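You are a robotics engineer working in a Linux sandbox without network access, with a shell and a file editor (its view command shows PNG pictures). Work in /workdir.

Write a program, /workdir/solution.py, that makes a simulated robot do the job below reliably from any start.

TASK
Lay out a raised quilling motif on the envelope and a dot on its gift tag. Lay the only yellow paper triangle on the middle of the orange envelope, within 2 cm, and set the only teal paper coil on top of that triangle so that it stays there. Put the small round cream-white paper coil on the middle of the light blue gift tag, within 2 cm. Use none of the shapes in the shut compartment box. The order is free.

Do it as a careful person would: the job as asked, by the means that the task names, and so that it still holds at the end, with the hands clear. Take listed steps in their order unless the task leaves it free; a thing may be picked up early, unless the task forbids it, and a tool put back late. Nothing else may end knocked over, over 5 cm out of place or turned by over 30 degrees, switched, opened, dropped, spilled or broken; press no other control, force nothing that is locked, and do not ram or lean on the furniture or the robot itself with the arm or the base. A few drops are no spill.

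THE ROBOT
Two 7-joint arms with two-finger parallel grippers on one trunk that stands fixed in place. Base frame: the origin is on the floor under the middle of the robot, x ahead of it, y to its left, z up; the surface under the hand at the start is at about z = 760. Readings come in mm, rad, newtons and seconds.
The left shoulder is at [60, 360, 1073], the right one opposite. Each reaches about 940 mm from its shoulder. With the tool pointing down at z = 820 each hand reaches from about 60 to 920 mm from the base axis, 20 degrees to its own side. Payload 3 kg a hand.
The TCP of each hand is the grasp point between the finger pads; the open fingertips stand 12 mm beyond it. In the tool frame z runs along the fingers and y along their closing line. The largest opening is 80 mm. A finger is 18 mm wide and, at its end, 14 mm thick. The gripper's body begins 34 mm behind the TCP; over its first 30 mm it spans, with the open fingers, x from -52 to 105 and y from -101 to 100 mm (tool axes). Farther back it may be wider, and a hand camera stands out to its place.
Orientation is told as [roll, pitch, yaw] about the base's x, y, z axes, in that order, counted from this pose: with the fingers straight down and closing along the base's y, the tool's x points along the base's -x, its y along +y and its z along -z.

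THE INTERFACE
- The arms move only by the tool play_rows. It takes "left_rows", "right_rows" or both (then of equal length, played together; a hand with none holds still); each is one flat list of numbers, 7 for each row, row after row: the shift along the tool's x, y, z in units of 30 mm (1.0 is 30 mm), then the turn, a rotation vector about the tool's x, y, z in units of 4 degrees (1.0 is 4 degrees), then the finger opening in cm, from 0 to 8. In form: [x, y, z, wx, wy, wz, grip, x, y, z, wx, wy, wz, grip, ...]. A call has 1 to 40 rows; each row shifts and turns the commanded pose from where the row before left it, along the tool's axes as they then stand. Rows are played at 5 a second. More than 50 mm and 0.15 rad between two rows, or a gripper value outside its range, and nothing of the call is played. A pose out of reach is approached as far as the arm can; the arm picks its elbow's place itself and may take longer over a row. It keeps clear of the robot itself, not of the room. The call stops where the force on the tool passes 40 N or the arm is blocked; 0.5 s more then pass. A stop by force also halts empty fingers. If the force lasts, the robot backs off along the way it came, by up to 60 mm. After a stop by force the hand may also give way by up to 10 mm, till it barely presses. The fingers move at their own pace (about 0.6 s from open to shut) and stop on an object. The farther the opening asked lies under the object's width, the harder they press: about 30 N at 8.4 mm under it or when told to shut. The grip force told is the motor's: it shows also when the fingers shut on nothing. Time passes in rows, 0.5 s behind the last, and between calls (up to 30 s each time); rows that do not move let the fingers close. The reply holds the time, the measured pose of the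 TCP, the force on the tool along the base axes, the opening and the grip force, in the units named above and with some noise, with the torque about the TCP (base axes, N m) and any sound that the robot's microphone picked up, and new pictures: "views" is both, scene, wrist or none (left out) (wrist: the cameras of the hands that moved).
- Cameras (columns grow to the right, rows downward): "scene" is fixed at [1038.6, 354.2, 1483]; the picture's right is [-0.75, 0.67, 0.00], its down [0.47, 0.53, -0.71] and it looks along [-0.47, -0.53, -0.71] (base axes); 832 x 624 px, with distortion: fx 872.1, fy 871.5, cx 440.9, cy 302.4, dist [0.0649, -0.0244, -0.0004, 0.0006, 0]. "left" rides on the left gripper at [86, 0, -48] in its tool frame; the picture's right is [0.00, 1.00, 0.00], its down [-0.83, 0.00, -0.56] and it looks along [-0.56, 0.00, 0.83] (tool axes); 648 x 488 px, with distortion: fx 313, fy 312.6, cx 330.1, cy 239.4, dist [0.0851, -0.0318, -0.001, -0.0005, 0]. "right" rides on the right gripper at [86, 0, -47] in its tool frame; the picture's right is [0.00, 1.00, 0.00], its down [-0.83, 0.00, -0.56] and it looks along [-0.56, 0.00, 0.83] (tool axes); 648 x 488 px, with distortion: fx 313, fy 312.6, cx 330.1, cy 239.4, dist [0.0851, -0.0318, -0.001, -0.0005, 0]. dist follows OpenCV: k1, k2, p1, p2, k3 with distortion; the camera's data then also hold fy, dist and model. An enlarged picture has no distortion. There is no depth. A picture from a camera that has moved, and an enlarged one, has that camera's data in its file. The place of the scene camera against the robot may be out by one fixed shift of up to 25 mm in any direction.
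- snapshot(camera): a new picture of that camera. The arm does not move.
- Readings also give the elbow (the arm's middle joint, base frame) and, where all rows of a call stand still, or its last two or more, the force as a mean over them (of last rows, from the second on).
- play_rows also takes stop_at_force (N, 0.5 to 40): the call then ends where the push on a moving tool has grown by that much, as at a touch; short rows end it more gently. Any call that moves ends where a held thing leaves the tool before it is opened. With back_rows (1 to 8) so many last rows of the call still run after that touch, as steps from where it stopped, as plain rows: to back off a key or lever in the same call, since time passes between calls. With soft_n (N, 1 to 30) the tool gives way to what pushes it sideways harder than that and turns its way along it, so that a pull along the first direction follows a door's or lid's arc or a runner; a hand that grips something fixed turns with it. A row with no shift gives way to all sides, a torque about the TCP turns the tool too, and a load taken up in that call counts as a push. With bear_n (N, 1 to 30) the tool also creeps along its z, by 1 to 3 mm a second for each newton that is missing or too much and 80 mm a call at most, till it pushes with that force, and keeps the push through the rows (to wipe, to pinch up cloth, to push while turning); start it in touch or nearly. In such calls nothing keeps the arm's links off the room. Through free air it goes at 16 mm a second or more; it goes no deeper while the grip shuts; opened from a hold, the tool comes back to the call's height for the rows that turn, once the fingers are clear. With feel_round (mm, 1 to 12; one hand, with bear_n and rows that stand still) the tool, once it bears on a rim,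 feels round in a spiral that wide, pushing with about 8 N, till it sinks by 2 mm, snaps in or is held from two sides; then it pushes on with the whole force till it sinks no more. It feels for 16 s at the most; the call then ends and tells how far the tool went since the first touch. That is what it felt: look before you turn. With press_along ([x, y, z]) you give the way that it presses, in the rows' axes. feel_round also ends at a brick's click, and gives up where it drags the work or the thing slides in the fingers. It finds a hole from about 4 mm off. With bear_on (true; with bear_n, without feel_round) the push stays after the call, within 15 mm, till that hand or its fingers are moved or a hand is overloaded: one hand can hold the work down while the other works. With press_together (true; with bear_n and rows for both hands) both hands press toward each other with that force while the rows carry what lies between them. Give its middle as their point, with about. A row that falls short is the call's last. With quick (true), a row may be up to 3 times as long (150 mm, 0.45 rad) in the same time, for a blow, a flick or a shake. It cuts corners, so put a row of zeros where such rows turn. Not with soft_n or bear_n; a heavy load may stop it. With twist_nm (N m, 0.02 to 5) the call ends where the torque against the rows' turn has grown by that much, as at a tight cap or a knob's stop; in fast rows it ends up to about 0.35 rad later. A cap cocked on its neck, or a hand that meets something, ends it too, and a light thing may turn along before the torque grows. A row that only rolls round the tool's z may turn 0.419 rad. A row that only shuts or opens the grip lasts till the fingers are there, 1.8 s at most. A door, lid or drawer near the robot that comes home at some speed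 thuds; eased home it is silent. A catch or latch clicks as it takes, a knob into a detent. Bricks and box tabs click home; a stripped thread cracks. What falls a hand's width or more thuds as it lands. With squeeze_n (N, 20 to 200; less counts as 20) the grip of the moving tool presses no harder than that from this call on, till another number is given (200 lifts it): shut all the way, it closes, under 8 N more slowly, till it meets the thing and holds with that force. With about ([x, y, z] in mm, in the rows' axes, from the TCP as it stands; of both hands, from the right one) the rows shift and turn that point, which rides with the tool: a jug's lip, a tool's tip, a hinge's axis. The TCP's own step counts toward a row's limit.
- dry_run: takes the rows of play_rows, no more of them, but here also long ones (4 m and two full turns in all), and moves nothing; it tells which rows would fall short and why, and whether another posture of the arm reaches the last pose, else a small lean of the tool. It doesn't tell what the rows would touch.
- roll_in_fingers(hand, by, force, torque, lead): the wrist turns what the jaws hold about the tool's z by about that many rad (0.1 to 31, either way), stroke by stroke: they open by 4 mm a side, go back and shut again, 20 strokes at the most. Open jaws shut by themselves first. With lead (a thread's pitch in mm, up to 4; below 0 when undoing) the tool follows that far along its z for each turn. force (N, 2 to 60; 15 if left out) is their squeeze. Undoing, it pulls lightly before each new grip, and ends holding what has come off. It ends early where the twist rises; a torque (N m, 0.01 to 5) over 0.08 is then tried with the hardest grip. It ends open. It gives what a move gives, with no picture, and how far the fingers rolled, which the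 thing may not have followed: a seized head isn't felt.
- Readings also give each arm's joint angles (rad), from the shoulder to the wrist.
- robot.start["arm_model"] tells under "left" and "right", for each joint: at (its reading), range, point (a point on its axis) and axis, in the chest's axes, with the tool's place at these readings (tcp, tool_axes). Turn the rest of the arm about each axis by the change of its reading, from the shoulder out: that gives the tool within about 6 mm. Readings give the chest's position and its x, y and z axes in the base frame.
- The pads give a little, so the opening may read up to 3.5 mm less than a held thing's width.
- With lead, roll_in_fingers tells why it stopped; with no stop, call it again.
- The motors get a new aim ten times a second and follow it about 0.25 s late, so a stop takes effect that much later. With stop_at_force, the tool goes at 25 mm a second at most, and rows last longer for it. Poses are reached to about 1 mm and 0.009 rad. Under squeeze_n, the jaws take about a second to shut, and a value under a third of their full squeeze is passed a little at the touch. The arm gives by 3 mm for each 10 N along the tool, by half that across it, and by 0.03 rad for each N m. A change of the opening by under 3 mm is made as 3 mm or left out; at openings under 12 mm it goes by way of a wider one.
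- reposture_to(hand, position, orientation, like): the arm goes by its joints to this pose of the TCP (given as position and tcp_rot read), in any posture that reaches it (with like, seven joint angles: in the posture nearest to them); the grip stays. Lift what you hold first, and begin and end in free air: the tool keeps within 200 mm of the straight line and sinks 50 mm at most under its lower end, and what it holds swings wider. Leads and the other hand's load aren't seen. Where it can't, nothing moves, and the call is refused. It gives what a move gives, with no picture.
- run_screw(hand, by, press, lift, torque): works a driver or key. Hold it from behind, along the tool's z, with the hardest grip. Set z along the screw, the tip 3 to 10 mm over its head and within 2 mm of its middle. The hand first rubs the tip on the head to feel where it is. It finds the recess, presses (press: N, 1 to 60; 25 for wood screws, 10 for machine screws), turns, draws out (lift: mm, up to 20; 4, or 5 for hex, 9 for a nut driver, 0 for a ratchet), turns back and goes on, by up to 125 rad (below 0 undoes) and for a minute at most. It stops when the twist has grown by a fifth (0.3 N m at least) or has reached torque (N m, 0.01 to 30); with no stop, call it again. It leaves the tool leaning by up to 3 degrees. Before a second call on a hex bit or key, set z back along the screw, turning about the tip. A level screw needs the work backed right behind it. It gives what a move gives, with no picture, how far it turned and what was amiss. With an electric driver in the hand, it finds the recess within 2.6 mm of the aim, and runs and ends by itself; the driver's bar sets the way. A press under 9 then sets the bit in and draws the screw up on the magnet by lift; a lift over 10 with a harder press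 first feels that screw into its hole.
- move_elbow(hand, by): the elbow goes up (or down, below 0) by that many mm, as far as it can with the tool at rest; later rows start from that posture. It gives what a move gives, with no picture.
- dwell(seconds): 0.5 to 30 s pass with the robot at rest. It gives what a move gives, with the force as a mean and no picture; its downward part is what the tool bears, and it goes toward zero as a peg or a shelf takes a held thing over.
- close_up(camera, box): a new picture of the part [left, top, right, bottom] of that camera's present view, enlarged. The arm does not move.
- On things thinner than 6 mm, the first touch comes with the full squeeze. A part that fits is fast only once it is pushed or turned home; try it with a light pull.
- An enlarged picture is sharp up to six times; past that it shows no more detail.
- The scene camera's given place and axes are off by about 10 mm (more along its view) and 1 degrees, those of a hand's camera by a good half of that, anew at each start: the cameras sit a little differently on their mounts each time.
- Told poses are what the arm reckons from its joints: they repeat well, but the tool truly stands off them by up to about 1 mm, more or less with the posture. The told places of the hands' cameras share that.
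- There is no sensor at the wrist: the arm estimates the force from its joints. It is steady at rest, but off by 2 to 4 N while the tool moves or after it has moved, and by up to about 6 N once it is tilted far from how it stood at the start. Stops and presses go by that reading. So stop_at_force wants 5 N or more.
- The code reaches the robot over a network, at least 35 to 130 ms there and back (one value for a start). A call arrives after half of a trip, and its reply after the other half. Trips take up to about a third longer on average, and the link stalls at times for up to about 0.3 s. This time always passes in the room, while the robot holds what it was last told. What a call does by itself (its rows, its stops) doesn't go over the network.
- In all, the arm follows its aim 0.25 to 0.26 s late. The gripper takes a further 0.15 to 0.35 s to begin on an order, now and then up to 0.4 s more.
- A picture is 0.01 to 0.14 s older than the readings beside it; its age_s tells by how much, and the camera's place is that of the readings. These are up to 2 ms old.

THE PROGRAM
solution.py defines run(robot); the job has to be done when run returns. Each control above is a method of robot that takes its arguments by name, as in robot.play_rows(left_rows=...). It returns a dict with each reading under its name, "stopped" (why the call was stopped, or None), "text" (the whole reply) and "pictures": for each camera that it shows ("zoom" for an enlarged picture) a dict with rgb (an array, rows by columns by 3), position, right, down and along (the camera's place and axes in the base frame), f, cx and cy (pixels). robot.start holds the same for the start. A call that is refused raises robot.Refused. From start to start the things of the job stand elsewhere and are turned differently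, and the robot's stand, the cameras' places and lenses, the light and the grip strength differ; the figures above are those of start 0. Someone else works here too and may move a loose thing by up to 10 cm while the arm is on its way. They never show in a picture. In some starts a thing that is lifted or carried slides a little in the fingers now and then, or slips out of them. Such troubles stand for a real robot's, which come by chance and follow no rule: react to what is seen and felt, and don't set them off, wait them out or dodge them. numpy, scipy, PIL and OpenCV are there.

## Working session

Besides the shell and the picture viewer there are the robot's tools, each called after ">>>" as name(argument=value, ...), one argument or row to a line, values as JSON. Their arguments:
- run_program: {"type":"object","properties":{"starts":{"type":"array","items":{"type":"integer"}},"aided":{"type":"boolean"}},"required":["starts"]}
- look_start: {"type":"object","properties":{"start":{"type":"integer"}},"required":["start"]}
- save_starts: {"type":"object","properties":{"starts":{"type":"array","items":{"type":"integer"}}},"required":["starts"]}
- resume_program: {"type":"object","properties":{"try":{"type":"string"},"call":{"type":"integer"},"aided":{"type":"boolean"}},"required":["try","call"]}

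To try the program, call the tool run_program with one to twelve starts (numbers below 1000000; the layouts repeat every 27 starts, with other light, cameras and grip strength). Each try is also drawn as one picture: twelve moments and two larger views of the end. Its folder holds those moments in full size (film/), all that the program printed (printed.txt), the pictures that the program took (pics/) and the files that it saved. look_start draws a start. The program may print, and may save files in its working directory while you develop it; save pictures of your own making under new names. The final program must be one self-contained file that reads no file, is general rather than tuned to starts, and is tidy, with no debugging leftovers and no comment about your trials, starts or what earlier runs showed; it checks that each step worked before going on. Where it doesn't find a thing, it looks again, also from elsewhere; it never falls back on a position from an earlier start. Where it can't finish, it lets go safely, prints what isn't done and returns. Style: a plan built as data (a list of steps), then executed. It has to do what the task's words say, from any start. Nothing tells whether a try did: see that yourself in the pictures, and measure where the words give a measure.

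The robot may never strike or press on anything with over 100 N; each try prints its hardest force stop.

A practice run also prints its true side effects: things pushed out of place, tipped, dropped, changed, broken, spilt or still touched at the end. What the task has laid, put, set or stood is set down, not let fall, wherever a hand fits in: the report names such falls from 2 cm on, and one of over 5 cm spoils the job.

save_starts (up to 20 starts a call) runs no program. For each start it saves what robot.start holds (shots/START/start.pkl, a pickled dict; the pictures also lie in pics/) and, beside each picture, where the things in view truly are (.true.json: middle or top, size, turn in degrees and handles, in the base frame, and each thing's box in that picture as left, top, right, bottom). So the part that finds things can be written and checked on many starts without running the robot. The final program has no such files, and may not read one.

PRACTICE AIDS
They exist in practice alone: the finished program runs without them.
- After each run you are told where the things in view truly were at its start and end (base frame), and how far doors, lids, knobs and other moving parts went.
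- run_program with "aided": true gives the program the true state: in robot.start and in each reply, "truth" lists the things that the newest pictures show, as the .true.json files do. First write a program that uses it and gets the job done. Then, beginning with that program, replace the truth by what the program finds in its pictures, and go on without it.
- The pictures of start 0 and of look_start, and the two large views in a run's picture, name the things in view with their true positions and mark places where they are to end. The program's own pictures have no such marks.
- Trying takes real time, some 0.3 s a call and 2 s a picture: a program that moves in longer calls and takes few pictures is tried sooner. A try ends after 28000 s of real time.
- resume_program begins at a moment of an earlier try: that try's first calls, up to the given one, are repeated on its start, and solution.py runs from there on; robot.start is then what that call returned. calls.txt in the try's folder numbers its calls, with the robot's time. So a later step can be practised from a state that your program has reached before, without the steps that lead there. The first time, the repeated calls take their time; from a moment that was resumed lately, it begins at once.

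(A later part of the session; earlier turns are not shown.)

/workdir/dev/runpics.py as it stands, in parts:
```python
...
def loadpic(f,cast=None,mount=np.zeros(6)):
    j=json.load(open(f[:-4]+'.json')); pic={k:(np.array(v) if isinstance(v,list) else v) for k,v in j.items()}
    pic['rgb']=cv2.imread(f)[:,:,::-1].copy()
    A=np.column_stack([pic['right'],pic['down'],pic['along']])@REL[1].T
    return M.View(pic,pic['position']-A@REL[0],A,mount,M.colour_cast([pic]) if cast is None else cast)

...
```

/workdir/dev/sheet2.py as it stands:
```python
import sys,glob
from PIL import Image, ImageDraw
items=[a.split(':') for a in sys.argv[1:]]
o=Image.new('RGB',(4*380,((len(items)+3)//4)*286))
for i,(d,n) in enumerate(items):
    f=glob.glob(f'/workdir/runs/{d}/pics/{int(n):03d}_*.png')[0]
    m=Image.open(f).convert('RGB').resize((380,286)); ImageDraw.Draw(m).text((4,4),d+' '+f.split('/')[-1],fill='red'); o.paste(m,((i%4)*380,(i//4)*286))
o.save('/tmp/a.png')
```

>>> run_program(
  starts=[1116,1161,1171,1120,1168,1023,1075,1153,1002,1087,1094,1030],
)

```text
start 1116: the program ran to its end; ended at 293 s after 168 calls; force stops 0; side effects: none; picture: runs/084_start1116/film.png
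truly, at the start (base frame, mm): quilled triangle middle [458.0, 144.0, 762.0], turned 78.0 degrees; gift envelope middle [700.0, 50.0, 760.0], turned -91.0 degrees; quilled coil middle [552.0, 67.0, 762.0], turned 148.0 degrees; quilled coil middle [520.0, -50.0, 762.0], turned -90.0 degrees; gift tag middle [693.0, -140.0, 760.0], turned -164.0 degrees; craft glue tip cap middle [670.0, -250.0, 767.0], turned -90.0 degrees; quilled triangle middle [671.0, 193.0, 762.0], turned -90.0 degrees; craft glue bottle middle [628.0, -15.0, 772.0], turned -20.0 degrees; tweezer leg middle [664.0, 444.0, 765.0], turned to -0.0 degrees (shut 0.0, open 6.0); orange envelope flap middle [699.0, -34.0, 760.0], turned to -0.0 degrees (shut 0.0, open 178.0); orange envelope end middle [701.0, 124.0, 760.0], turned to 0.1 degrees (shut 0.0, open 70.0); orange envelope end middle [699.0, -24.0, 761.0], turned to -0.6 degrees (shut 0.0, open 70.0); craft tweezers middle [670.0, 444.0, 765.0], turned -78.0 degrees; gift tag middle [740.0, -350.0, 760.0], turned -82.0 degrees; craft glue nozzle middle [643.0, 28.0, 772.0], turned -20.0 degrees; quilled triangle middle [774.0, 95.0, 762.0], turned -90.0 degrees
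truly, at the end (base frame, mm): quilled triangle middle [699.0, 49.0, 764.0], turned 157.0 degrees; gift envelope middle [700.0, 50.0, 760.0], turned -91.0 degrees; quilled coil middle [700.0, 48.0, 769.0], turned 147.0 degrees; quilled coil middle [693.0, -140.0, 763.0], turned -97.0 degrees; gift tag middle [693.0, -140.0, 760.0], turned -164.0 degrees; green envelope end middle [646.0, -529.0, 760.0], turned to 0.1 degrees (shut 0.0, open 70.0); gift envelope middle [720.0, -525.0, 760.0], turned 3.0 degrees; craft glue tip cap middle [670.0, -250.0, 767.0], turned -90.0 degrees; gift tag middle [740.0, -350.0, 760.0], turned -82.0 degrees; quilled triangle middle [671.0, 193.0, 762.0], turned -90.0 degrees; green envelope end middle [794.0, -521.0, 761.0], turned to -0.6 degrees (shut 0.0, open 70.0); compartment box middle [822.0, 495.0, 772.0], turned -90.0 degrees
truly, parts that move: tweezer leg turns from 0 (shut) to 6 (open) degrees: -0 at the start, -0 to -0 on the way, -0 at the end; orange envelope flap turns from 0 (shut) to 178 (open) degrees: -0 at the start, -0 to -0 on the way, -0 at the end; orange envelope end turns from 0 (shut) to 70 (open) degrees: 0.1 at the start, 0 to 0.1 on the way, 0.1 at the end; orange envelope end turns from 0 (shut) to 70 (open) degrees: -0.6 at the start, -1.1 to -0.6 on the way, -0.6 at the end; orange envelope end turns from 0 (shut) to 70 (open) degrees: 0.1 at the start, -0.6 to 0.1 on the way, -0.6 at the end; green envelope end turns from 0 (shut) to 70 (open) degrees: 0.1 at the start, 0.1 to 0.1 on the way, 0.1 at the end; green envelope end turns from 0 (shut) to 70 (open) degrees: 0.1 at the start, 0.1 to 0.1 on the way, 0.1 at the end; green envelope end turns from 0 (shut) to 70 (open) degrees: -0.6 at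 the start, -0.6 to -0.6 on the way, -0.6 at the end
Setback: the yellow triangle slipped out of the fingers.
Done: the motif is on the envelope and the dot is on the tag.

start 1161: the program ran to its end; ended at 229 s after 138 calls; force stops 0; side effects: none; picture: runs/084_start1161/film.png
truly, at the start (base frame, mm): quilled triangle middle [614.0, 137.0, 762.0], turned -5.0 degrees; gift envelope middle [750.0, 0.0, 760.0], turned -91.0 degrees; quilled coil middle [641.0, 157.0, 762.0], turned -110.0 degrees; quilled coil middle [570.0, -100.0, 762.0], turned -90.0 degrees; gift tag middle [803.0, -181.0, 760.0], turned 131.0 degrees; quilled triangle middle [721.0, 143.0, 762.0], turned -90.0 degrees; orange envelope end middle [751.0, 74.0, 760.0], turned to 0.1 degrees (shut 0.0, open 70.0); craft glue nozzle middle [693.0, -22.0, 772.0], turned -20.0 degrees; tweezer leg middle [714.0, 394.0, 765.0], turned to -0.0 degrees (shut 0.0, open 6.0); craft tweezers middle [720.0, 394.0, 765.0], turned -78.0 degrees; craft glue bottle middle [678.0, -65.0, 772.0], turned -20.0 degrees; quilled triangle middle [824.0, 45.0, 762.0], turned -90.0 degrees; quilled triangle middle [803.0, 16.0, 762.0], turned -90.0 degrees; craft glue tip cap middle [720.0, -300.0, 767.0], turned -90.0 degrees; quilled triangle middle [844.0, 28.0, 762.0], turned -90.0 degrees; orange envelope end middle [749.0, -74.0, 761.0], turned to -0.6 degrees (shut 0.0, open 70.0)
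truly, at the end (base frame, mm): quilled triangle middle [752.0, -2.0, 764.0], turned -22.0 degrees; gift envelope middle [750.0, 0.0, 760.0], turned -91.0 degrees; quilled coil middle [751.0, -1.0, 769.0], turned -109.0 degrees; quilled coil middle [803.0, -182.0, 763.0], turned -90.0 degrees; gift tag middle [803.0, -181.0, 760.0], turned 131.0 degrees; tweezer leg middle [714.0, 394.0, 765.0], turned to -0.0 degrees (shut 0.0, open 6.0); craft tweezers middle [720.0, 394.0, 765.0], turned -78.0 degrees; green envelope end middle [696.0, -579.0, 760.0], turned to 0.1 degrees (shut 0.0, open 70.0); craft glue tip cap middle [720.0, -300.0, 767.0], turned -90.0 degrees; felt pen middle [726.0, 612.0, 765.0], turned -16.0 degrees; gift envelope middle [770.0, -575.0, 760.0], turned 3.0 degrees; gift tag middle [790.0, -400.0, 760.0], turned -82.0 degrees; pen cap middle [778.0, 597.0, 765.0], turned -16.0 degrees; quilled triangle middle [828.0, 458.0, 766.0], turned -90.0 degrees; quilled triangle middle [825.0, 394.0, 766.0], turned -90.0 degrees; quilled triangle middle [824.0, 521.0, 766.0], turned -90.0 degrees
truly, parts that move: orange envelope end turns from 0 (shut) to 70 (open) degrees: 0.1 at the start, 0 to 0.1 on the way, 0.1 at the end; tweezer leg turns from 0 (shut) to 6 (open) degrees: -0 at the start, -0 to -0 on the way, -0 at the end; orange envelope end turns from 0 (shut) to 70 (open) degrees: -0.6 at the start, -1.1 to -0.5 on the way, -0.6 at the end; orange envelope flap turns from 0 (shut) to 178 (open) degrees: -0 at the start, -0 to -0 on the way, -0 at the end; green envelope end turns from 0 (shut) to 70 (open) degrees: 0.1 at the start, 0.1 to 0.1 on the way, 0.1 at the end; orange envelope end turns from 0 (shut) to 70 (open) degrees: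 0.1 at the start, -0.6 to 0.1 on the way, -0.6 at the end; orange envelope end turns from 0 (shut) to 70 (open) degrees: -1.1 at the start, -1.1 to -0.6 on the way, -0.6 at the end
Done: the motif is on the envelope and the dot is on the tag.

start 1171: the program ran to its end; ended at 347 s after 205 calls; force stops 0; side effects: none; picture: runs/084_start1171/film.png
truly, at the start (base frame, mm): quilled triangle middle [420.0, 168.0, 762.0], turned -41.0 degrees; gift envelope middle [700.0, 50.0, 760.0], turned -91.0 degrees; quilled coil middle [542.0, 49.0, 762.0], turned 170.0 degrees; quilled coil middle [480.0, -75.0, 762.0], turned 96.0 degrees; gift tag middle [688.0, -179.0, 760.0], turned -82.0 degrees; quilled triangle middle [671.0, 193.0, 762.0], turned -90.0 degrees; orange envelope end middle [701.0, 124.0, 760.0], turned to 0.1 degrees (shut 0.0, open 70.0); craft glue tip cap middle [670.0, -250.0, 767.0], turned -90.0 degrees; craft glue nozzle middle [643.0, 28.0, 772.0], turned -20.0 degrees; quilled triangle middle [774.0, 95.0, 762.0], turned -90.0 degrees; craft glue bottle middle [628.0, -15.0, 772.0], turned -20.0 degrees; quilled triangle middle [753.0, 66.0, 762.0], turned -90.0 degrees; tweezer leg middle [664.0, 444.0, 765.0], turned to -0.0 degrees (shut 0.0, open 6.0); quilled triangle middle [794.0, 78.0, 762.0], turned -90.0 degrees; craft tweezers middle [670.0, 444.0, 765.0], turned -78.0 degrees; orange envelope end middle [699.0, -24.0, 761.0], turned to -0.6 degrees (shut 0.0, open 70.0)
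truly, at the end (base frame, mm): quilled triangle middle [701.0, 48.0, 764.0], turned -23.0 degrees; gift envelope middle [700.0, 50.0, 760.0], turned -91.0 degrees; quilled coil middle [698.0, 50.0, 769.0], turned 172.0 degrees; quilled coil middle [688.0, -179.0, 763.0], turned 95.0 degrees; gift tag middle [688.0, -179.0, 760.0], turned -82.0 degrees; tweezer leg middle [664.0, 444.0, 765.0], turned to -0.0 degrees (shut 0.0, open 6.0); craft tweezers middle [670.0, 444.0, 765.0], turned -78.0 degrees; green envelope end middle [646.0, -529.0, 760.0], turned to 0.1 degrees (shut 0.0, open 70.0); gift envelope middle [720.0, -525.0, 760.0], turned 3.0 degrees; craft glue tip cap middle [670.0, -250.0, 767.0], turned -90.0 degrees; gift tag middle [740.0, -350.0, 760.0], turned -82.0 degrees; quilled triangle middle [775.0, 444.0, 766.0], turned -90.0 degrees; quilled triangle middle [775.0, 481.0, 766.0], turned -90.0 degrees; quilled triangle middle [774.0, 417.0, 766.0], turned -90.0 degrees; quilled triangle middle [671.0, 193.0, 762.0], turned -90.0 degrees; quilled triangle middle [798.0, 415.0, 766.0], turned -90.0 degrees
truly, parts that move: orange envelope end turns from 0 (shut) to 70 (open) degrees: 0.1 at the start, 0 to 0.1 on the way, 0.1 at the end; tweezer leg turns from 0 (shut) to 6 (open) degrees: -0 at the start, -0 to -0 on the way, -0 at the end; orange envelope end turns from 0 (shut) to 70 (open) degrees: -0.6 at the start, -1.1 to -0.5 on the way, -0.6 at the end; green envelope end turns from 0 (shut) to 70 (open) degrees: 0.1 at the start, -0.6 to 0.1 on the way, 0.1 at the end; green envelope end turns from 0 (shut) to 70 (open) degrees: 0.1 at the start, 0.1 to 0.1 on the way, 0.1 at the end; orange envelope end turns from 0 (shut) to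 70 (open) degrees: 0.1 at the start, -0.6 to 0.1 on the way, -0.6 at the end; green envelope end turns from 0 (shut) to 70 (open) degrees: -0.6 at the start, -0.6 to -0.6 on the way, -0.6 at the end; orange envelope flap turns from 0 (shut) to 178 (open) degrees: -0 at the start, -0 to -0 on the way, -0 at the end
Setback: the teal coil is no longer where it was.
Setback: the left hand felt nothing under it.
Checked: the teal coil lies 89 mm from the middle of the yellow triangle.
Done: the motif is on the envelope and the dot is on the tag.

start 1120: the program ran to its end; ended at 251 s after 144 calls; force stops 0; side effects: none; picture: runs/084_start1120/film.png
truly, at the start (base frame, mm): quilled triangle middle [633.0, 102.0, 762.0], turned 156.0 degrees; gift envelope middle [750.0, -50.0, 760.0], turned -91.0 degrees; quilled coil middle [663.0, 195.0, 762.0], turned 41.0 degrees; quilled coil middle [542.0, -159.0, 762.0], turned -7.0 degrees; gift tag middle [643.0, -319.0, 760.0], turned -2.0 degrees; craft glue tip cap middle [720.0, -350.0, 767.0], turned -90.0 degrees; quilled triangle middle [721.0, 93.0, 762.0], turned -90.0 degrees; craft glue bottle middle [678.0, -115.0, 772.0], turned -20.0 degrees; tweezer leg middle [714.0, 344.0, 765.0], turned to -0.0 degrees (shut 0.0, open 6.0); orange envelope end middle [751.0, 24.0, 760.0], turned to 0.1 degrees (shut 0.0, open 70.0); craft tweezers middle [720.0, 344.0, 765.0], turned -78.0 degrees; craft glue nozzle middle [693.0, -72.0, 772.0], turned -20.0 degrees; orange envelope end middle [749.0, -124.0, 761.0], turned to -0.6 degrees (shut 0.0, open 70.0); gift tag middle [790.0, -450.0, 760.0], turned -82.0 degrees; quilled triangle middle [823.0, 317.0, 766.0], turned -90.0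 degrees; quilled triangle middle [823.0, -4.0, 762.0], turned -90.0 degrees
truly, at the end (base frame, mm): quilled triangle middle [747.0, -49.0, 764.0], turned 156.0 degrees; gift envelope middle [750.0, -50.0, 760.0], turned -91.0 degrees; quilled coil middle [748.0, -50.0, 769.0], turned 41.0 degrees; quilled coil middle [644.0, -319.0, 763.0], turned -5.0 degrees; gift tag middle [643.0, -319.0, 760.0], turned -2.0 degrees; craft tweezers middle [720.0, 344.0, 765.0], turned -78.0 degrees; tweezer leg middle [714.0, 344.0, 765.0], turned to -0.0 degrees (shut 0.0, open 6.0); craft glue tip cap middle [720.0, -350.0, 767.0], turned -90.0 degrees; green envelope end middle [696.0, -629.0, 760.0], turned to 0.1 degrees (shut 0.0, open 70.0); gift tag middle [790.0, -450.0, 760.0], turned -82.0 degrees; gift envelope middle [770.0, -625.0, 760.0], turned 3.0 degrees
truly, parts that move: tweezer leg turns from 0 (shut) to 6 (open) degrees: -0 at the start, -0 to -0 on the way, -0 at the end; orange envelope end turns from 0 (shut) to 70 (open) degrees: 0.1 at the start, 0 to 0.1 on the way, 0.1 at the end; orange envelope end turns from 0 (shut) to 70 (open) degrees: -0.6 at the start, -1.1 to -0.5 on the way, -0.6 at the end; orange envelope end turns from 0 (shut) to 70 (open) degrees: 0.1 at the start, -0.6 to 0.1 on the way, -0.6 at the end; green envelope end turns from 0 (shut) to 70 (open) degrees: 0.1 at the start, 0.1 to 0.1 on the way, 0.1 at the end; orange envelope flap turns from 0 (shut) to 178 (open) degrees: -0 at the start, -0 to -0 on the way, -0 at the end; compartment box lid turns from 0 (shut) to 115 (open) degrees: -0 at the start, -0 to -0 on the way, -0 at the end
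Done: the motif is on the envelope and the dot is on the tag.

start 1168: the program ran to its end; ended at 262 s after 142 calls; force stops 0; side effects: none; picture: runs/084_start1168/film.png
truly, at the start (base frame, mm): quilled triangle middle [643.0, 175.0, 762.0], turned -169.0 degrees; gift envelope middle [750.0, 0.0, 760.0], turned -91.0 degrees; quilled coil middle [673.0, 201.0, 762.0], turned -8.0 degrees; gift tag middle [704.0, -160.0, 760.0], turned 178.0 degrees; craft glue tip cap middle [720.0, -300.0, 767.0], turned -90.0 degrees; tweezer leg middle [714.0, 394.0, 765.0], turned to -0.0 degrees (shut 0.0, open 6.0); quilled triangle middle [721.0, 143.0, 762.0], turned -90.0 degrees; craft tweezers middle [720.0, 394.0, 765.0], turned -78.0 degrees; gift tag middle [790.0, -400.0, 760.0], turned -82.0 degrees; craft glue bottle middle [678.0, -65.0, 772.0], turned -20.0 degrees; quilled triangle middle [823.0, 367.0, 766.0], turned -90.0 degrees; orange envelope end middle [751.0, 74.0, 760.0], turned to 0.1 degrees (shut 0.0, open 70.0); quilled triangle middle [825.0, 394.0, 766.0], turned -90.0 degrees; orange envelope flap middle [749.0, -84.0, 760.0], turned to -0.0 degrees (shut 0.0, open 178.0); quilled triangle middle [848.0, 365.0, 766.0], turned -90.0 degrees; orange envelope end middle [749.0, -74.0, 761.0], turned to -0.6 degrees (shut 0.0, open 70.0)
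truly, at the end (base frame, mm): quilled triangle middle [749.0, -1.0, 764.0], turned 157.0 degrees; gift envelope middle [750.0, 0.0, 760.0], turned -91.0 degrees; quilled coil middle [749.0, -1.0, 769.0], turned -9.0 degrees; quilled coil middle [703.0, -159.0, 763.0], turned 156.0 degrees; gift tag middle [704.0, -160.0, 760.0], turned 178.0 degrees; green envelope end middle [696.0, -579.0, 760.0], turned to 0.1 degrees (shut 0.0, open 70.0); craft glue tip cap middle [720.0, -300.0, 767.0], turned -90.0 degrees; gift envelope middle [770.0, -575.0, 760.0], turned 3.0 degrees; gift tag middle [790.0, -400.0, 760.0], turned -82.0 degrees
truly, parts that move: tweezer leg turns from 0 (shut) to 6 (open) degrees: -0 at the start, -0 to -0 on the way, -0 at the end; orange envelope end turns from 0 (shut) to 70 (open) degrees: 0.1 at the start, 0 to 0.1 on the way, 0.1 at the end; orange envelope flap turns from 0 (shut) to 178 (open) degrees: -0 at the start, -0 to -0 on the way, -0 at the end; orange envelope end turns from 0 (shut) to 70 (open) degrees: -0.6 at the start, -1.1 to -0.5 on the way, -0.6 at the end; orange envelope end turns from 0 (shut) to 70 (open) degrees: 0.1 at the start, -0.6 to 0.1 on the way, 0.1 at the end; compartment box lid turns from 0 (shut) to 115 (open) degrees: -0 at the start, -0 to -0 on the way, -0 at the end; green envelope end turns from 0 (shut) to 70 (open) degrees: 0.1 at the start, 0.1 to 0.1 on the way, 0.1 at the end
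Done: the motif is on the envelope and the dot is on the tag.

start 1023: the program ran to its end; ended at 262 s after 144 calls; force stops 0; side effects: none; picture: runs/084_start1023/film.png
truly, at the start (base frame, mm): quilled triangle middle [516.0, 90.0, 762.0], turned -83.0 degrees; gift envelope middle [750.0, 0.0, 760.0], turned -91.0 degrees; quilled coil middle [620.0, 33.0, 762.0], turned -40.0 degrees; quilled coil middle [600.0, -69.0, 762.0], turned 21.0 degrees; gift tag middle [755.0, -196.0, 760.0], turned -46.0 degrees; quilled triangle middle [721.0, 143.0, 762.0], turned -90.0 degrees; craft glue tip cap middle [720.0, -300.0, 767.0], turned -90.0 degrees; tweezer leg middle [714.0, 394.0, 765.0], turned to -0.0 degrees (shut 0.0, open 6.0); craft tweezers middle [720.0, 394.0, 765.0], turned -78.0 degrees; orange envelope end middle [751.0, 74.0, 760.0], turned to 0.1 degrees (shut 0.0, open 70.0); craft glue bottle middle [678.0, -65.0, 772.0], turned -20.0 degrees; quilled triangle middle [823.0, 367.0, 766.0], turned -90.0 degrees; gift tag middle [790.0, -400.0, 760.0], turned -82.0 degrees; craft glue nozzle middle [693.0, -22.0, 772.0], turned -20.0 degrees; quilled triangle middle [825.0, 394.0, 766.0], turned -90.0 degrees; quilled triangle middle [848.0, 365.0, 766.0], turned -90.0 degrees
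truly, at the end (base frame, mm): quilled triangle middle [751.0, -2.0, 764.0], turned -23.0 degrees; gift envelope middle [750.0, 0.0, 760.0], turned -91.0 degrees; quilled coil middle [749.0, -1.0, 769.0], turned -41.0 degrees; quilled coil middle [756.0, -196.0, 763.0], turned 22.0 degrees; gift tag middle [755.0, -196.0, 760.0], turned -46.0 degrees; tweezer leg middle [714.0, 394.0, 765.0], turned to -0.0 degrees (shut 0.0, open 6.0); craft tweezers middle [720.0, 394.0, 765.0], turned -78.0 degrees; green envelope end middle [696.0, -579.0, 760.0], turned to 0.1 degrees (shut 0.0, open 70.0); craft glue tip cap middle [720.0, -300.0, 767.0], turned -90.0 degrees; gift tag middle [790.0, -400.0, 760.0], turned -82.0 degrees; gift envelope middle [770.0, -575.0, 760.0], turned 3.0 degrees; quilled triangle middle [825.0, 431.0, 766.0], turned -90.0 degrees; quilled triangle middle [825.0, 394.0, 766.0], turned -90.0 degrees; quilled triangle middle [823.0, 367.0, 766.0], turned -90.0 degrees
truly, parts that move: tweezer leg turns from 0 (shut) to 6 (open) degrees: -0 at the start, -0 to -0 on the way, -0 at the end; orange envelope end turns from 0 (shut) to 70 (open) degrees: 0.1 at the start, -0.6 to 0.1 on the way, -0.6 at the end; green envelope end turns from 0 (shut) to 70 (open) degrees: 0.1 at the start, 0.1 to 0.1 on the way, 0.1 at the end; orange envelope end turns from 0 (shut) to 70 (open) degrees: -0.6 at the start, -1.1 to -0.5 on the way, -0.6 at the end; orange envelope end turns from 0 (shut) to 70 (open) degrees: 0.1 at the start, 0 to 0.1 on the way, 0.1 at the end; orange envelope flap turns from 0 (shut) to 178 (open) degrees: -0 at the start, -0 to -0 on the way, -0 at the end; orange envelope end turns from 0 (shut) to 70 (open) degrees: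 -1.1 at the start, -1.1 to -0.6 on the way, -0.6 at the end
Done: the motif is on the envelope and the dot is on the tag.

start 1075: the program ran to its end; ended at 245 s after 146 calls; force stops 0; side effects: none; picture: runs/084_start1075/film.png
truly, at the start (base frame, mm): quilled triangle middle [563.0, 112.0, 762.0], turned -130.0 degrees; gift envelope middle [750.0, 50.0, 760.0], turned -91.0 degrees; quilled coil middle [603.0, 209.0, 762.0], turned 122.0 degrees; quilled coil middle [456.0, -141.0, 762.0], turned -10.0 degrees; gift tag middle [673.0, -161.0, 760.0], turned 173.0 degrees; craft glue tip cap middle [720.0, -250.0, 767.0], turned -90.0 degrees; craft glue bottle middle [678.0, -15.0, 772.0], turned -20.0 degrees; quilled triangle middle [721.0, 193.0, 762.0], turned -90.0 degrees; orange envelope end middle [751.0, 124.0, 760.0], turned to 0.1 degrees (shut 0.0, open 70.0); craft glue nozzle middle [693.0, 28.0, 772.0], turned -20.0 degrees; orange envelope flap middle [749.0, -34.0, 760.0], turned to -0.0 degrees (shut 0.0, open 178.0); orange envelope end middle [749.0, -24.0, 761.0], turned to -0.6 degrees (shut 0.0, open 70.0); gift tag middle [790.0, -350.0, 760.0], turned -82.0 degrees; tweezer leg middle [714.0, 444.0, 765.0], turned to -0.0 degrees (shut 0.0, open 6.0); quilled triangle middle [803.0, 66.0, 762.0], turned -90.0 degrees; craft tweezers middle [720.0, 444.0, 765.0], turned -78.0 degrees
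truly, at the end (base frame, mm): quilled triangle middle [750.0, 50.0, 764.0], turned 158.0 degrees; gift envelope middle [750.0, 50.0, 760.0], turned -91.0 degrees; quilled coil middle [751.0, 49.0, 769.0], turned 119.0 degrees; quilled coil middle [672.0, -162.0, 763.0], turned -10.0 degrees; gift tag middle [673.0, -161.0, 760.0], turned 173.0 degrees; green envelope end middle [696.0, -529.0, 760.0], turned to 0.1 degrees (shut 0.0, open 70.0); gift envelope middle [770.0, -525.0, 760.0], turned 3.0 degrees; craft glue tip cap middle [720.0, -250.0, 767.0], turned -90.0 degrees; gift tag middle [790.0, -350.0, 760.0], turned -82.0 degrees; quilled triangle middle [721.0, 193.0, 762.0], turned -90.0 degrees
truly, parts that move: orange envelope end turns from 0 (shut) to 70 (open) degrees: 0.1 at the start, 0 to 0.1 on the way, 0.1 at the end; orange envelope flap turns from 0 (shut) to 178 (open) degrees: -0 at the start, -0 to -0 on the way, -0 at the end; orange envelope end turns from 0 (shut) to 70 (open) degrees: -0.6 at the start, -0.6 to -0.6 on the way, -0.6 at the end; tweezer leg turns from 0 (shut) to 6 (open) degrees: -0 at the start, -0 to -0 on the way, -0 at the end; green envelope end turns from 0 (shut) to 70 (open) degrees: 0.1 at the start, 0.1 to 0.1 on the way, 0.1 at the end; orange envelope end turns from 0 (shut) to 70 (open) degrees: -0.6 at the start, -0.6 to -0.6 on the way, -0.6 at the end; orange envelope end turns from 0 (shut) to 70 (open) degrees: -1.1 at the start, -1.1 to -0.5 on the way, -0.6 at the end
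Done: the motif is on the envelope and the dot is on the tag.

start 1153: the program ran to its end; ended at 257 s after 147 calls; force stops 0; side effects: none; picture: runs/084_start1153/film.png
truly, at the start (base frame, mm): quilled triangle middle [520.0, 106.0, 762.0], turned 33.0 degrees; gift envelope middle [650.0, -50.0, 760.0], turned -91.0 degrees; quilled coil middle [552.0, 68.0, 762.0], turned -91.0 degrees; quilled coil middle [488.0, -121.0, 762.0], turned -114.0 degrees; gift tag middle [621.0, -428.0, 760.0], turned -84.0 degrees; quilled triangle middle [621.0, 93.0, 762.0], turned -90.0 degrees; orange envelope end middle [651.0, 24.0, 760.0], turned to 0.1 degrees (shut 0.0, open 70.0); craft glue tip cap middle [620.0, -350.0, 767.0], turned -90.0 degrees; craft glue nozzle middle [593.0, -72.0, 772.0], turned -20.0 degrees; craft glue bottle middle [578.0, -115.0, 772.0], turned -20.0 degrees; quilled triangle middle [703.0, -34.0, 762.0], turned -90.0 degrees; quilled triangle middle [723.0, -4.0, 762.0], turned -90.0 degrees; gift tag middle [690.0, -450.0, 760.0], turned -82.0 degrees; quilled triangle middle [744.0, -22.0, 762.0], turned -90.0 degrees; orange envelope end middle [649.0, -124.0, 761.0], turned to -0.6 degrees (shut 0.0, open 70.0); orange envelope flap middle [649.0, -134.0, 760.0], turned to -0.0 degrees (shut 0.0, open 178.0)
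truly, at the end (base frame, mm): quilled triangle middle [652.0, -52.0, 764.0], turned -21.0 degrees; gift envelope middle [650.0, -50.0, 760.0], turned -91.0 degrees; quilled coil middle [651.0, -51.0, 769.0], turned -91.0 degrees; quilled coil middle [620.0, -428.0, 763.0], turned -114.0 degrees; gift tag middle [621.0, -428.0, 760.0], turned -84.0 degrees; craft glue tip cap middle [620.0, -350.0, 767.0], turned -90.0 degrees; green envelope end middle [596.0, -629.0, 760.0], turned to 0.1 degrees (shut 0.0, open 70.0); gift tag middle [690.0, -450.0, 760.0], turned -82.0 degrees; gift envelope middle [670.0, -625.0, 760.0], turned 3.0 degrees; compartment box lid middle [768.0, 395.0, 783.0], turned to -0.0 degrees (shut 0.0, open 115.0); compartment box middle [772.0, 395.0, 772.0], turned -90.0 degrees; green envelope end middle [744.0, -621.0, 761.0], turned to -0.6 degrees (shut 0.0, open 70.0); craft glue bottle middle [578.0, -115.0, 772.0], turned -20.0 degrees; orange envelope flap middle [649.0, -134.0, 760.0], turned to -0.0 degrees (shut 0.0, open 178.0)
truly, parts that move: orange envelope end turns from 0 (shut) to 70 (open) degrees: 0.1 at the start, 0 to 0.1 on the way, 0.1 at the end; orange envelope end turns from 0 (shut) to 70 (open) degrees: -0.6 at the start, -1.1 to -0.5 on the way, -0.6 at the end; orange envelope flap turns from 0 (shut) to 178 (open) degrees: -0 at the start, -0 to -0 on the way, -0 at the end; green envelope end turns from 0 (shut) to 70 (open) degrees: 0.1 at the start, 0.1 to 0.1 on the way, 0.1 at the end; green envelope end turns from 0 (shut) to 70 (open) degrees: 0.1 at the start, 0.1 to 0.1 on the way, 0.1 at the end; tweezer leg turns from 0 (shut) to 6 (open) degrees: -0 at the start, -0 to -0 on the way, -0 at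 the end; orange envelope end turns from 0 (shut) to 70 (open) degrees: 0.1 at the start, -0.6 to 0.1 on the way, -0.6 at the end; green envelope end turns from 0 (shut) to 70 (open) degrees: -0.6 at the start, -0.6 to -0.6 on the way, -0.6 at the end
Done: the motif is on the envelope and the dot is on the tag.

start 1002: the program ran to its end; ended at 253 s after 151 calls; force stops 0; side effects: none; picture: runs/084_start1002/film.png
truly, at the start (base frame, mm): quilled triangle middle [611.0, 122.0, 762.0], turned 139.0 degrees; gift envelope middle [750.0, 0.0, 760.0], turned -91.0 degrees; quilled coil middle [607.0, 249.0, 762.0], turned -128.0 degrees; quilled coil middle [542.0, -99.0, 762.0], turned -57.0 degrees; gift tag middle [708.0, -179.0, 760.0], turned -146.0 degrees; tweezer leg middle [714.0, 394.0, 765.0], turned to -0.0 degrees (shut 0.0, open 6.0); quilled triangle middle [721.0, 143.0, 762.0], turned -90.0 degrees; craft tweezers middle [720.0, 394.0, 765.0], turned -78.0 degrees; craft glue bottle middle [678.0, -65.0, 772.0], turned -20.0 degrees; craft glue tip cap middle [720.0, -300.0, 767.0], turned -90.0 degrees; craft glue nozzle middle [693.0, -22.0, 772.0], turned -20.0 degrees; orange envelope end middle [751.0, 74.0, 760.0], turned to 0.1 degrees (shut 0.0, open 70.0); orange envelope end middle [749.0, -74.0, 761.0], turned to -0.6 degrees (shut 0.0, open 70.0); quilled triangle middle [848.0, 365.0, 766.0], turned -90.0 degrees; quilled triangle middle [853.0, 434.0, 766.0], turned -90.0 degrees; quilled triangle middle [824.0, 45.0, 762.0], turned -90.0 degrees
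truly, at the end (base frame, mm): quilled triangle middle [749.0, -2.0, 764.0], turned 157.0 degrees; gift envelope middle [750.0, 0.0, 760.0], turned -91.0 degrees; quilled coil middle [750.0, -3.0, 769.0], turned -128.0 degrees; quilled coil middle [707.0, -180.0, 763.0], turned -63.0 degrees; gift tag middle [708.0, -179.0, 760.0], turned -146.0 degrees; tweezer leg middle [714.0, 394.0, 765.0], turned to -0.0 degrees (shut 0.0, open 6.0); craft tweezers middle [720.0, 394.0, 765.0], turned -78.0 degrees; green envelope end middle [696.0, -579.0, 760.0], turned to 0.1 degrees (shut 0.0, open 70.0); craft glue tip cap middle [720.0, -300.0, 767.0], turned -90.0 degrees; gift envelope middle [770.0, -575.0, 760.0], turned 3.0 degrees; gift tag middle [790.0, -400.0, 760.0], turned -82.0 degrees
truly, parts that move: tweezer leg turns from 0 (shut) to 6 (open) degrees: -0 at the start, -0 to -0 on the way, -0 at the end; orange envelope end turns from 0 (shut) to 70 (open) degrees: 0.1 at the start, 0 to 0.1 on the way, 0.1 at the end; orange envelope end turns from 0 (shut) to 70 (open) degrees: -0.6 at the start, -1.1 to -0.5 on the way, -0.6 at the end; orange envelope end turns from 0 (shut) to 70 (open) degrees: 0.1 at the start, -0.6 to 0.1 on the way, -0.6 at the end; green envelope end turns from 0 (shut) to 70 (open) degrees: 0.1 at the start, 0.1 to 0.1 on the way, 0.1 at the end; compartment box lid turns from 0 (shut) to 115 (open) degrees: -0 at the start, -0 to -0 on the way, -0 at the end; orange envelope flap turns from 0 (shut) to 178 (open) degrees: -0 at the start, -0 to -0 on the way, -0 at the end; orange envelope end turns from 0 (shut) to 70 (open) degrees: -1.1 at the start, -1.1 to -0.6 on the way, -0.6 at the end
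Done: the motif is on the envelope and the dot is on the tag.

start 1087: the program ran to its end; ended at 259 s after 149 calls; force stops 0; side effects: none; picture: runs/084_start1087/film.png
truly, at the start (base frame, mm): quilled triangle middle [643.0, 175.0, 762.0], turned -169.0 degrees; gift envelope middle [750.0, 0.0, 760.0], turned -91.0 degrees; quilled coil middle [673.0, 201.0, 762.0], turned -8.0 degrees; quilled coil middle [389.0, -226.0, 762.0], turned 155.0 degrees; gift tag middle [704.0, -160.0, 760.0], turned 178.0 degrees; craft glue tip cap middle [720.0, -300.0, 767.0], turned -90.0 degrees; quilled triangle middle [721.0, 143.0, 762.0], turned -90.0 degrees; tweezer leg middle [714.0, 394.0, 765.0], turned to -0.0 degrees (shut 0.0, open 6.0); craft tweezers middle [720.0, 394.0, 765.0], turned -78.0 degrees; orange envelope end middle [751.0, 74.0, 760.0], turned to 0.1 degrees (shut 0.0, open 70.0); gift tag middle [790.0, -400.0, 760.0], turned -82.0 degrees; craft glue nozzle middle [693.0, -22.0, 772.0], turned -20.0 degrees; craft glue bottle middle [678.0, -65.0, 772.0], turned -20.0 degrees; quilled triangle middle [823.0, 367.0, 766.0], turned -90.0 degrees; green envelope end middle [696.0, -579.0, 760.0], turned to 0.1 degrees (shut 0.0, open 70.0); orange envelope flap middle [749.0, -84.0, 760.0], turned to -0.0 degrees (shut 0.0, open 178.0)
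truly, at the end (base frame, mm): quilled triangle middle [750.0, 0.0, 764.0], turned 157.0 degrees; gift envelope middle [750.0, 0.0, 760.0], turned -91.0 degrees; quilled coil middle [751.0, -2.0, 769.0], turned -11.0 degrees; quilled coil middle [703.0, -161.0, 763.0], turned 155.0 degrees; gift tag middle [704.0, -160.0, 760.0], turned 178.0 degrees; tweezer leg middle [714.0, 394.0, 765.0], turned to -0.0 degrees (shut 0.0, open 6.0); craft tweezers middle [720.0, 394.0, 765.0], turned -78.0 degrees; green envelope end middle [696.0, -579.0, 760.0], turned to 0.1 degrees (shut 0.0, open 70.0); craft glue tip cap middle [720.0, -300.0, 767.0], turned -90.0 degrees; felt pen middle [726.0, 613.0, 765.0], turned -16.0 degrees; gift envelope middle [770.0, -575.0, 760.0], turned 3.0 degrees; gift tag middle [790.0, -400.0, 760.0], turned -82.0 degrees; pen cap middle [778.0, 598.0, 765.0], turned -16.0 degrees
truly, parts that move: tweezer leg turns from 0 (shut) to 6 (open) degrees: -0 at the start, -0 to -0 on the way, -0 at the end; orange envelope end turns from 0 (shut) to 70 (open) degrees: 0.1 at the start, -0.6 to 0.1 on the way, -0.6 at the end; green envelope end turns from 0 (shut) to 70 (open) degrees: 0.1 at the start, 0.1 to 0.1 on the way, 0.1 at the end; orange envelope flap turns from 0 (shut) to 178 (open) degrees: -0 at the start, -0 to -0 on the way, -0 at the end; orange envelope end turns from 0 (shut) to 70 (open) degrees: -0.6 at the start, -1.1 to -0.5 on the way, -0.6 at the end; orange envelope end turns from 0 (shut) to 70 (open) degrees: 0.1 at the start, 0 to 0.1 on the way, 0.1 at the end; compartment box lid turns from 0 (shut) to 115 (open) degrees: -0 at the start, -0 to -0 on the way, -0 at the end
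Done: the motif is on the envelope and the dot is on the tag.

start 1094: the program ran to its end; ended at 253 s after 140 calls; force stops 0; side effects: none; picture: runs/084_start1094/film.png
truly, at the start (base frame, mm): quilled triangle middle [533.0, 102.0, 762.0], turned -79.0 degrees; gift envelope middle [750.0, -50.0, 760.0], turned -91.0 degrees; quilled coil middle [590.0, 6.0, 762.0], turned -41.0 degrees; quilled coil middle [510.0, -189.0, 762.0], turned -6.0 degrees; gift tag middle [763.0, -228.0, 760.0], turned -46.0 degrees; quilled triangle middle [721.0, 93.0, 762.0], turned -90.0 degrees; orange envelope end middle [751.0, 24.0, 760.0], turned to 0.1 degrees (shut 0.0, open 70.0); tweezer leg middle [714.0, 344.0, 765.0], turned to -0.0 degrees (shut 0.0, open 6.0); craft glue nozzle middle [693.0, -72.0, 772.0], turned -20.0 degrees; craft tweezers middle [720.0, 344.0, 765.0], turned -78.0 degrees; quilled triangle middle [823.0, -5.0, 762.0], turned -90.0 degrees; quilled triangle middle [803.0, -34.0, 762.0], turned -90.0 degrees; quilled triangle middle [824.0, 317.0, 766.0], turned -90.0 degrees; craft glue bottle middle [678.0, -115.0, 772.0], turned -20.0 degrees; quilled triangle middle [844.0, -22.0, 762.0], turned -90.0 degrees; quilled triangle middle [848.0, 315.0, 766.0], turned -90.0 degrees
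truly, at the end (base frame, mm): quilled triangle middle [744.0, -49.0, 764.0], turned -25.0 degrees; gift envelope middle [751.0, -50.0, 760.0], turned -91.0 degrees; quilled coil middle [743.0, -48.0, 769.0], turned -41.0 degrees; quilled coil middle [764.0, -230.0, 763.0], turned -2.0 degrees; gift tag middle [763.0, -228.0, 760.0], turned -46.0 degrees; craft tweezers middle [720.0, 344.0, 765.0], turned -78.0 degrees; tweezer leg middle [714.0, 344.0, 765.0], turned to -0.0 degrees (shut 0.0, open 6.0); craft glue tip cap middle [720.0, -350.0, 767.0], turned -90.0 degrees; felt pen middle [726.0, 562.0, 765.0], turned -16.0 degrees; green envelope end middle [696.0, -629.0, 760.0], turned to 0.1 degrees (shut 0.0, open 70.0); gift tag middle [790.0, -450.0, 760.0], turned -82.0 degrees; pen cap middle [778.0, 547.0, 765.0], turned -16.0 degrees; gift envelope middle [770.0, -625.0, 760.0], turned 3.0 degrees; quilled triangle middle [824.0, 471.0, 766.0], turned -90.0 degrees; quilled triangle middle [825.0, 446.0, 766.0], turned -90.0 degrees; quilled triangle middle [828.0, 408.0, 766.0], turned -90.0 degrees
truly, parts that move: orange envelope end turns from 0 (shut) to 70 (open) degrees: 0.1 at the start, -0.6 to 0.1 on the way, -0.6 at the end; tweezer leg turns from 0 (shut) to 6 (open) degrees: -0 at the start, -0 to -0 on the way, -0 at the end; green envelope end turns from 0 (shut) to 70 (open) degrees: 0.1 at the start, 0.1 to 0.1 on the way, 0.1 at the end; orange envelope flap turns from 0 (shut) to 178 (open) degrees: -0 at the start, -0 to -0 on the way, -0 at the end; orange envelope end turns from 0 (shut) to 70 (open) degrees: -0.6 at the start, -0.6 to -0.6 on the way, -0.6 at the end; orange envelope end turns from 0 (shut) to 70 (open) degrees: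 0.1 at the start, 0 to 0.1 on the way, 0.1 at the end; orange envelope end turns from 0 (shut) to 70 (open) degrees: -1.1 at the start, -1.1 to -0.5 on the way, -0.6 at the end
Done: the motif is on the envelope and the dot is on the tag.

start 1030: the program ran to its end; ended at 245 s after 140 calls; force stops 0; side effects: none; picture: runs/084_start1030/film.png
truly, at the start (base frame, mm): quilled triangle middle [468.0, 66.0, 762.0], turned -90.0 degrees; gift envelope middle [650.0, 0.0, 760.0], turned -91.0 degrees; quilled coil middle [524.0, 25.0, 762.0], turned -76.0 degrees; quilled coil middle [333.0, -215.0, 762.0], turned -172.0 degrees; gift tag middle [565.0, -302.0, 760.0], turned -93.0 degrees; quilled triangle middle [621.0, 143.0, 762.0], turned -90.0 degrees; orange envelope end middle [651.0, 74.0, 760.0], turned to 0.1 degrees (shut 0.0, open 70.0); craft glue nozzle middle [593.0, -22.0, 772.0], turned -20.0 degrees; quilled triangle middle [723.0, 46.0, 762.0], turned -90.0 degrees; quilled triangle middle [703.0, 16.0, 762.0], turned -90.0 degrees; quilled triangle middle [744.0, 28.0, 762.0], turned -90.0 degrees; craft glue bottle middle [578.0, -65.0, 772.0], turned -20.0 degrees; quilled triangle middle [753.0, 5.0, 762.0], turned -90.0 degrees; orange envelope end middle [649.0, -74.0, 761.0], turned to -0.6 degrees (shut 0.0, open 70.0); quilled triangle middle [743.0, -24.0, 762.0], turned -90.0 degrees; orange envelope flap middle [649.0, -84.0, 760.0], turned to -0.0 degrees (shut 0.0, open 178.0)
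truly, at the end (base frame, mm): quilled triangle middle [651.0, 0.0, 764.0], turned -27.0 degrees; gift envelope middle [650.0, 0.0, 760.0], turned -91.0 degrees; quilled coil middle [649.0, -1.0, 769.0], turned -77.0 degrees; quilled coil middle [564.0, -301.0, 763.0], turned -175.0 degrees; gift tag middle [565.0, -302.0, 760.0], turned -93.0 degrees; craft tweezers middle [620.0, 394.0, 765.0], turned -78.0 degrees; tweezer leg middle [614.0, 394.0, 765.0], turned to -0.0 degrees (shut 0.0, open 6.0); green envelope end middle [596.0, -579.0, 760.0], turned to 0.1 degrees (shut 0.0, open 70.0); craft glue tip cap middle [620.0, -300.0, 767.0], turned -90.0 degrees; gift tag middle [690.0, -400.0, 760.0], turned -82.0 degrees; gift envelope middle [670.0, -575.0, 760.0], turned 3.0 degrees; green envelope end middle [744.0, -571.0, 761.0], turned to -0.6 degrees (shut 0.0, open 70.0); quilled triangle middle [621.0, 143.0, 762.0], turned -90.0 degrees
truly, parts that move: orange envelope end turns from 0 (shut) to 70 (open) degrees: 0.1 at the start, 0 to 0.1 on the way, 0.1 at the end; orange envelope end turns from 0 (shut) to 70 (open) degrees: -0.6 at the start, -1.1 to -0.5 on the way, -0.6 at the end; orange envelope flap turns from 0 (shut) to 178 (open) degrees: -0 at the start, -0 to -0 on the way, -0 at the end; green envelope end turns from 0 (shut) to 70 (open) degrees: 0.1 at the start, 0.1 to 0.1 on the way, 0.1 at the end; tweezer leg turns from 0 (shut) to 6 (open) degrees: -0 at the start, -0 to -0 on the way, -0 at the end; orange envelope end turns from 0 (shut) to 70 (open) degrees: 0.1 at the start, -0.6 to 0.1 on the way, -0.6 at the end; green envelope end turns from 0 (shut) to 70 (open) degrees: -0.6 at the start, -0.6 to -0.6 on the way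, -0.6 at the end; green envelope end turns from 0 (shut) to 70 (open) degrees: 0.1 at the start, 0.1 to 0.1 on the way, 0.1 at the end
Done: the motif is on the envelope and the dot is on the tag.
```

```bash
cd /workdir && ls runs/084_start1171/pics | grep -v json | tail -42 | tr '\n' ' '; echo; sed -n '108,160p' runs/084_start1171/calls.txt | cut -c1-170
```

```text
090_left.png 096_zoom.png 113_zoom.png 115_left.png 117_zoom.png 120_zoom.png 122_left.png 124_left.png 128_zoom.png 130_zoom.png 135_zoom.png 137_zoom.png 139_left.png 142_zoom.png 144_zoom.png 146_zoom.png 149_zoom.png 151_left.png 153_left.png 156_zoom.png 167_zoom.png 168_zoom.png 183_zoom.png 185_zoom.png 187_zoom.png 189_zoom.png 191_zoom.png 194_zoom.png 196_left.png 198_left.png 201_zoom.png 211_zoom.png 212_zoom.png 216_zoom.png 221_zoom.png 223_zoom.png 227_zoom.png 229_right.png 233_zoom.png 235_left.png 237_zoom.png 240_zoom.png 
108 187.5 s play_rows
109 187.6 s close_up
110 191.7 s play_rows
111 191.8 s close_up
112 195.8 s play_rows
113 195.9 s snapshot
114 198.3 s play_rows
115 198.4 s close_up
116 202.5 s play_rows
117 202.6 s close_up
118 204.5 s play_rows
119 204.6 s close_up
120 208.5 s play_rows
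121 208.7 s close_up
122 211.3 s play_rows
123 211.4 s snapshot
124 213.9 s play_rows
125 214.0 s snapshot
126 215.7 s play_rows
127 217.1 s play_rows
128 217.2 s close_up
129 219.6 s play_rows
130 224.5 s play_rows
131 225.7 s play_rows
132 228.7 s play_rows
133 230.2 s play_rows
134 231.8 s play_rows
135 233.4 s play_rows
136 234.6 s play_rows
137 234.7 s close_up
138 235.0 s close_up
139 237.3 s play_rows
140 241.9 s play_rows
141 243.2 s play_rows
142 244.4 s play_rows
143 246.2 s play_rows
144 248.0 s play_rows
145 249.2 s play_rows
146 254.2 s play_rows
147 255.4 s play_rows
148 257.2 s play_rows
149 259.2 s play_rows
150 260.7 s play_rows
151 260.8 s close_up
152 262.6 s play_rows
153 262.7 s close_up
154 264.5 s play_rows
155 264.6 s close_up
156 268.6 s play_rows
157 268.8 s close_up
158 270.6 s play_rows
159 270.8 s close_up
160 274.6 s play_rows
```

```bash
cd /workdir && python3 dev/sheet2.py 084_start1171:153 084_start1171:156 084_start1171:167 084_start1171:168 084_start1171:183 084_start1171:211 084_start1171:212 084_start1171:216; cd dev; python3 - <<'E'
from runpics import *
for n in (156,167,168,183,201,211,212,216):
    v=loadpic(glob.glob(f'/workdir/runs/084_start1171/pics/{n}_*.png')[0]); print(n,v.tcp.round(1))
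E
```

```text
156 [625.5 101.3 812. ]
167 [699.   84.1 784.3]
168 [699.   84.1 784.2]
183 [659.6 101.2 834.8]
201 [625.7 101.2 812.2]
211 [698.8  83.4 783.9]
212 [698.7  83.4 783.9]
216 [697.   50.2 778.3]
```

View /tmp/a.png

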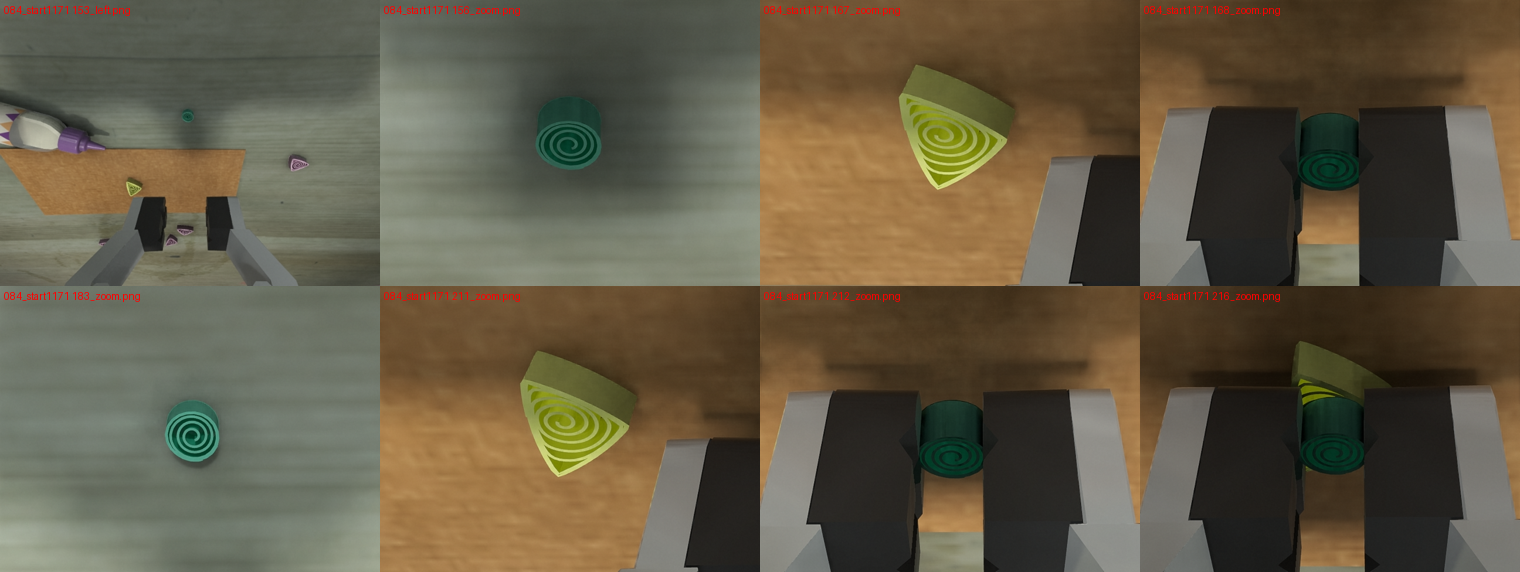

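```bash
cd /workdir && cp dev/main.py dev/good_084.py && cat > solution.py <<'E'
def run(robot):
    s = robot.start
    print({k: s[k] for k in ('t', 'left_position', 'left_ft_force', 'left_gripper_width', 'stopped') if k in s})
    r = robot.dwell(seconds=1)
    print(r['left_position'], r['left_ft_force'])
    robot.close_up(camera='left', box=[250, 300, 410, 420])
    for dz in (-1, -1, -1, -1, -1, -4):
        r = robot.play_rows(left_rows=[0, 0, dz / 30, 0, 0, 0, 0.5] + [0, 0, 0, 0, 0, 0, 0.5] * 3, views='none')
        print(r['left_position'], r['left_ft_force'])
    robot.close_up(camera='left', box=[250, 300, 410, 420])
E
```

```text
(no output)
```

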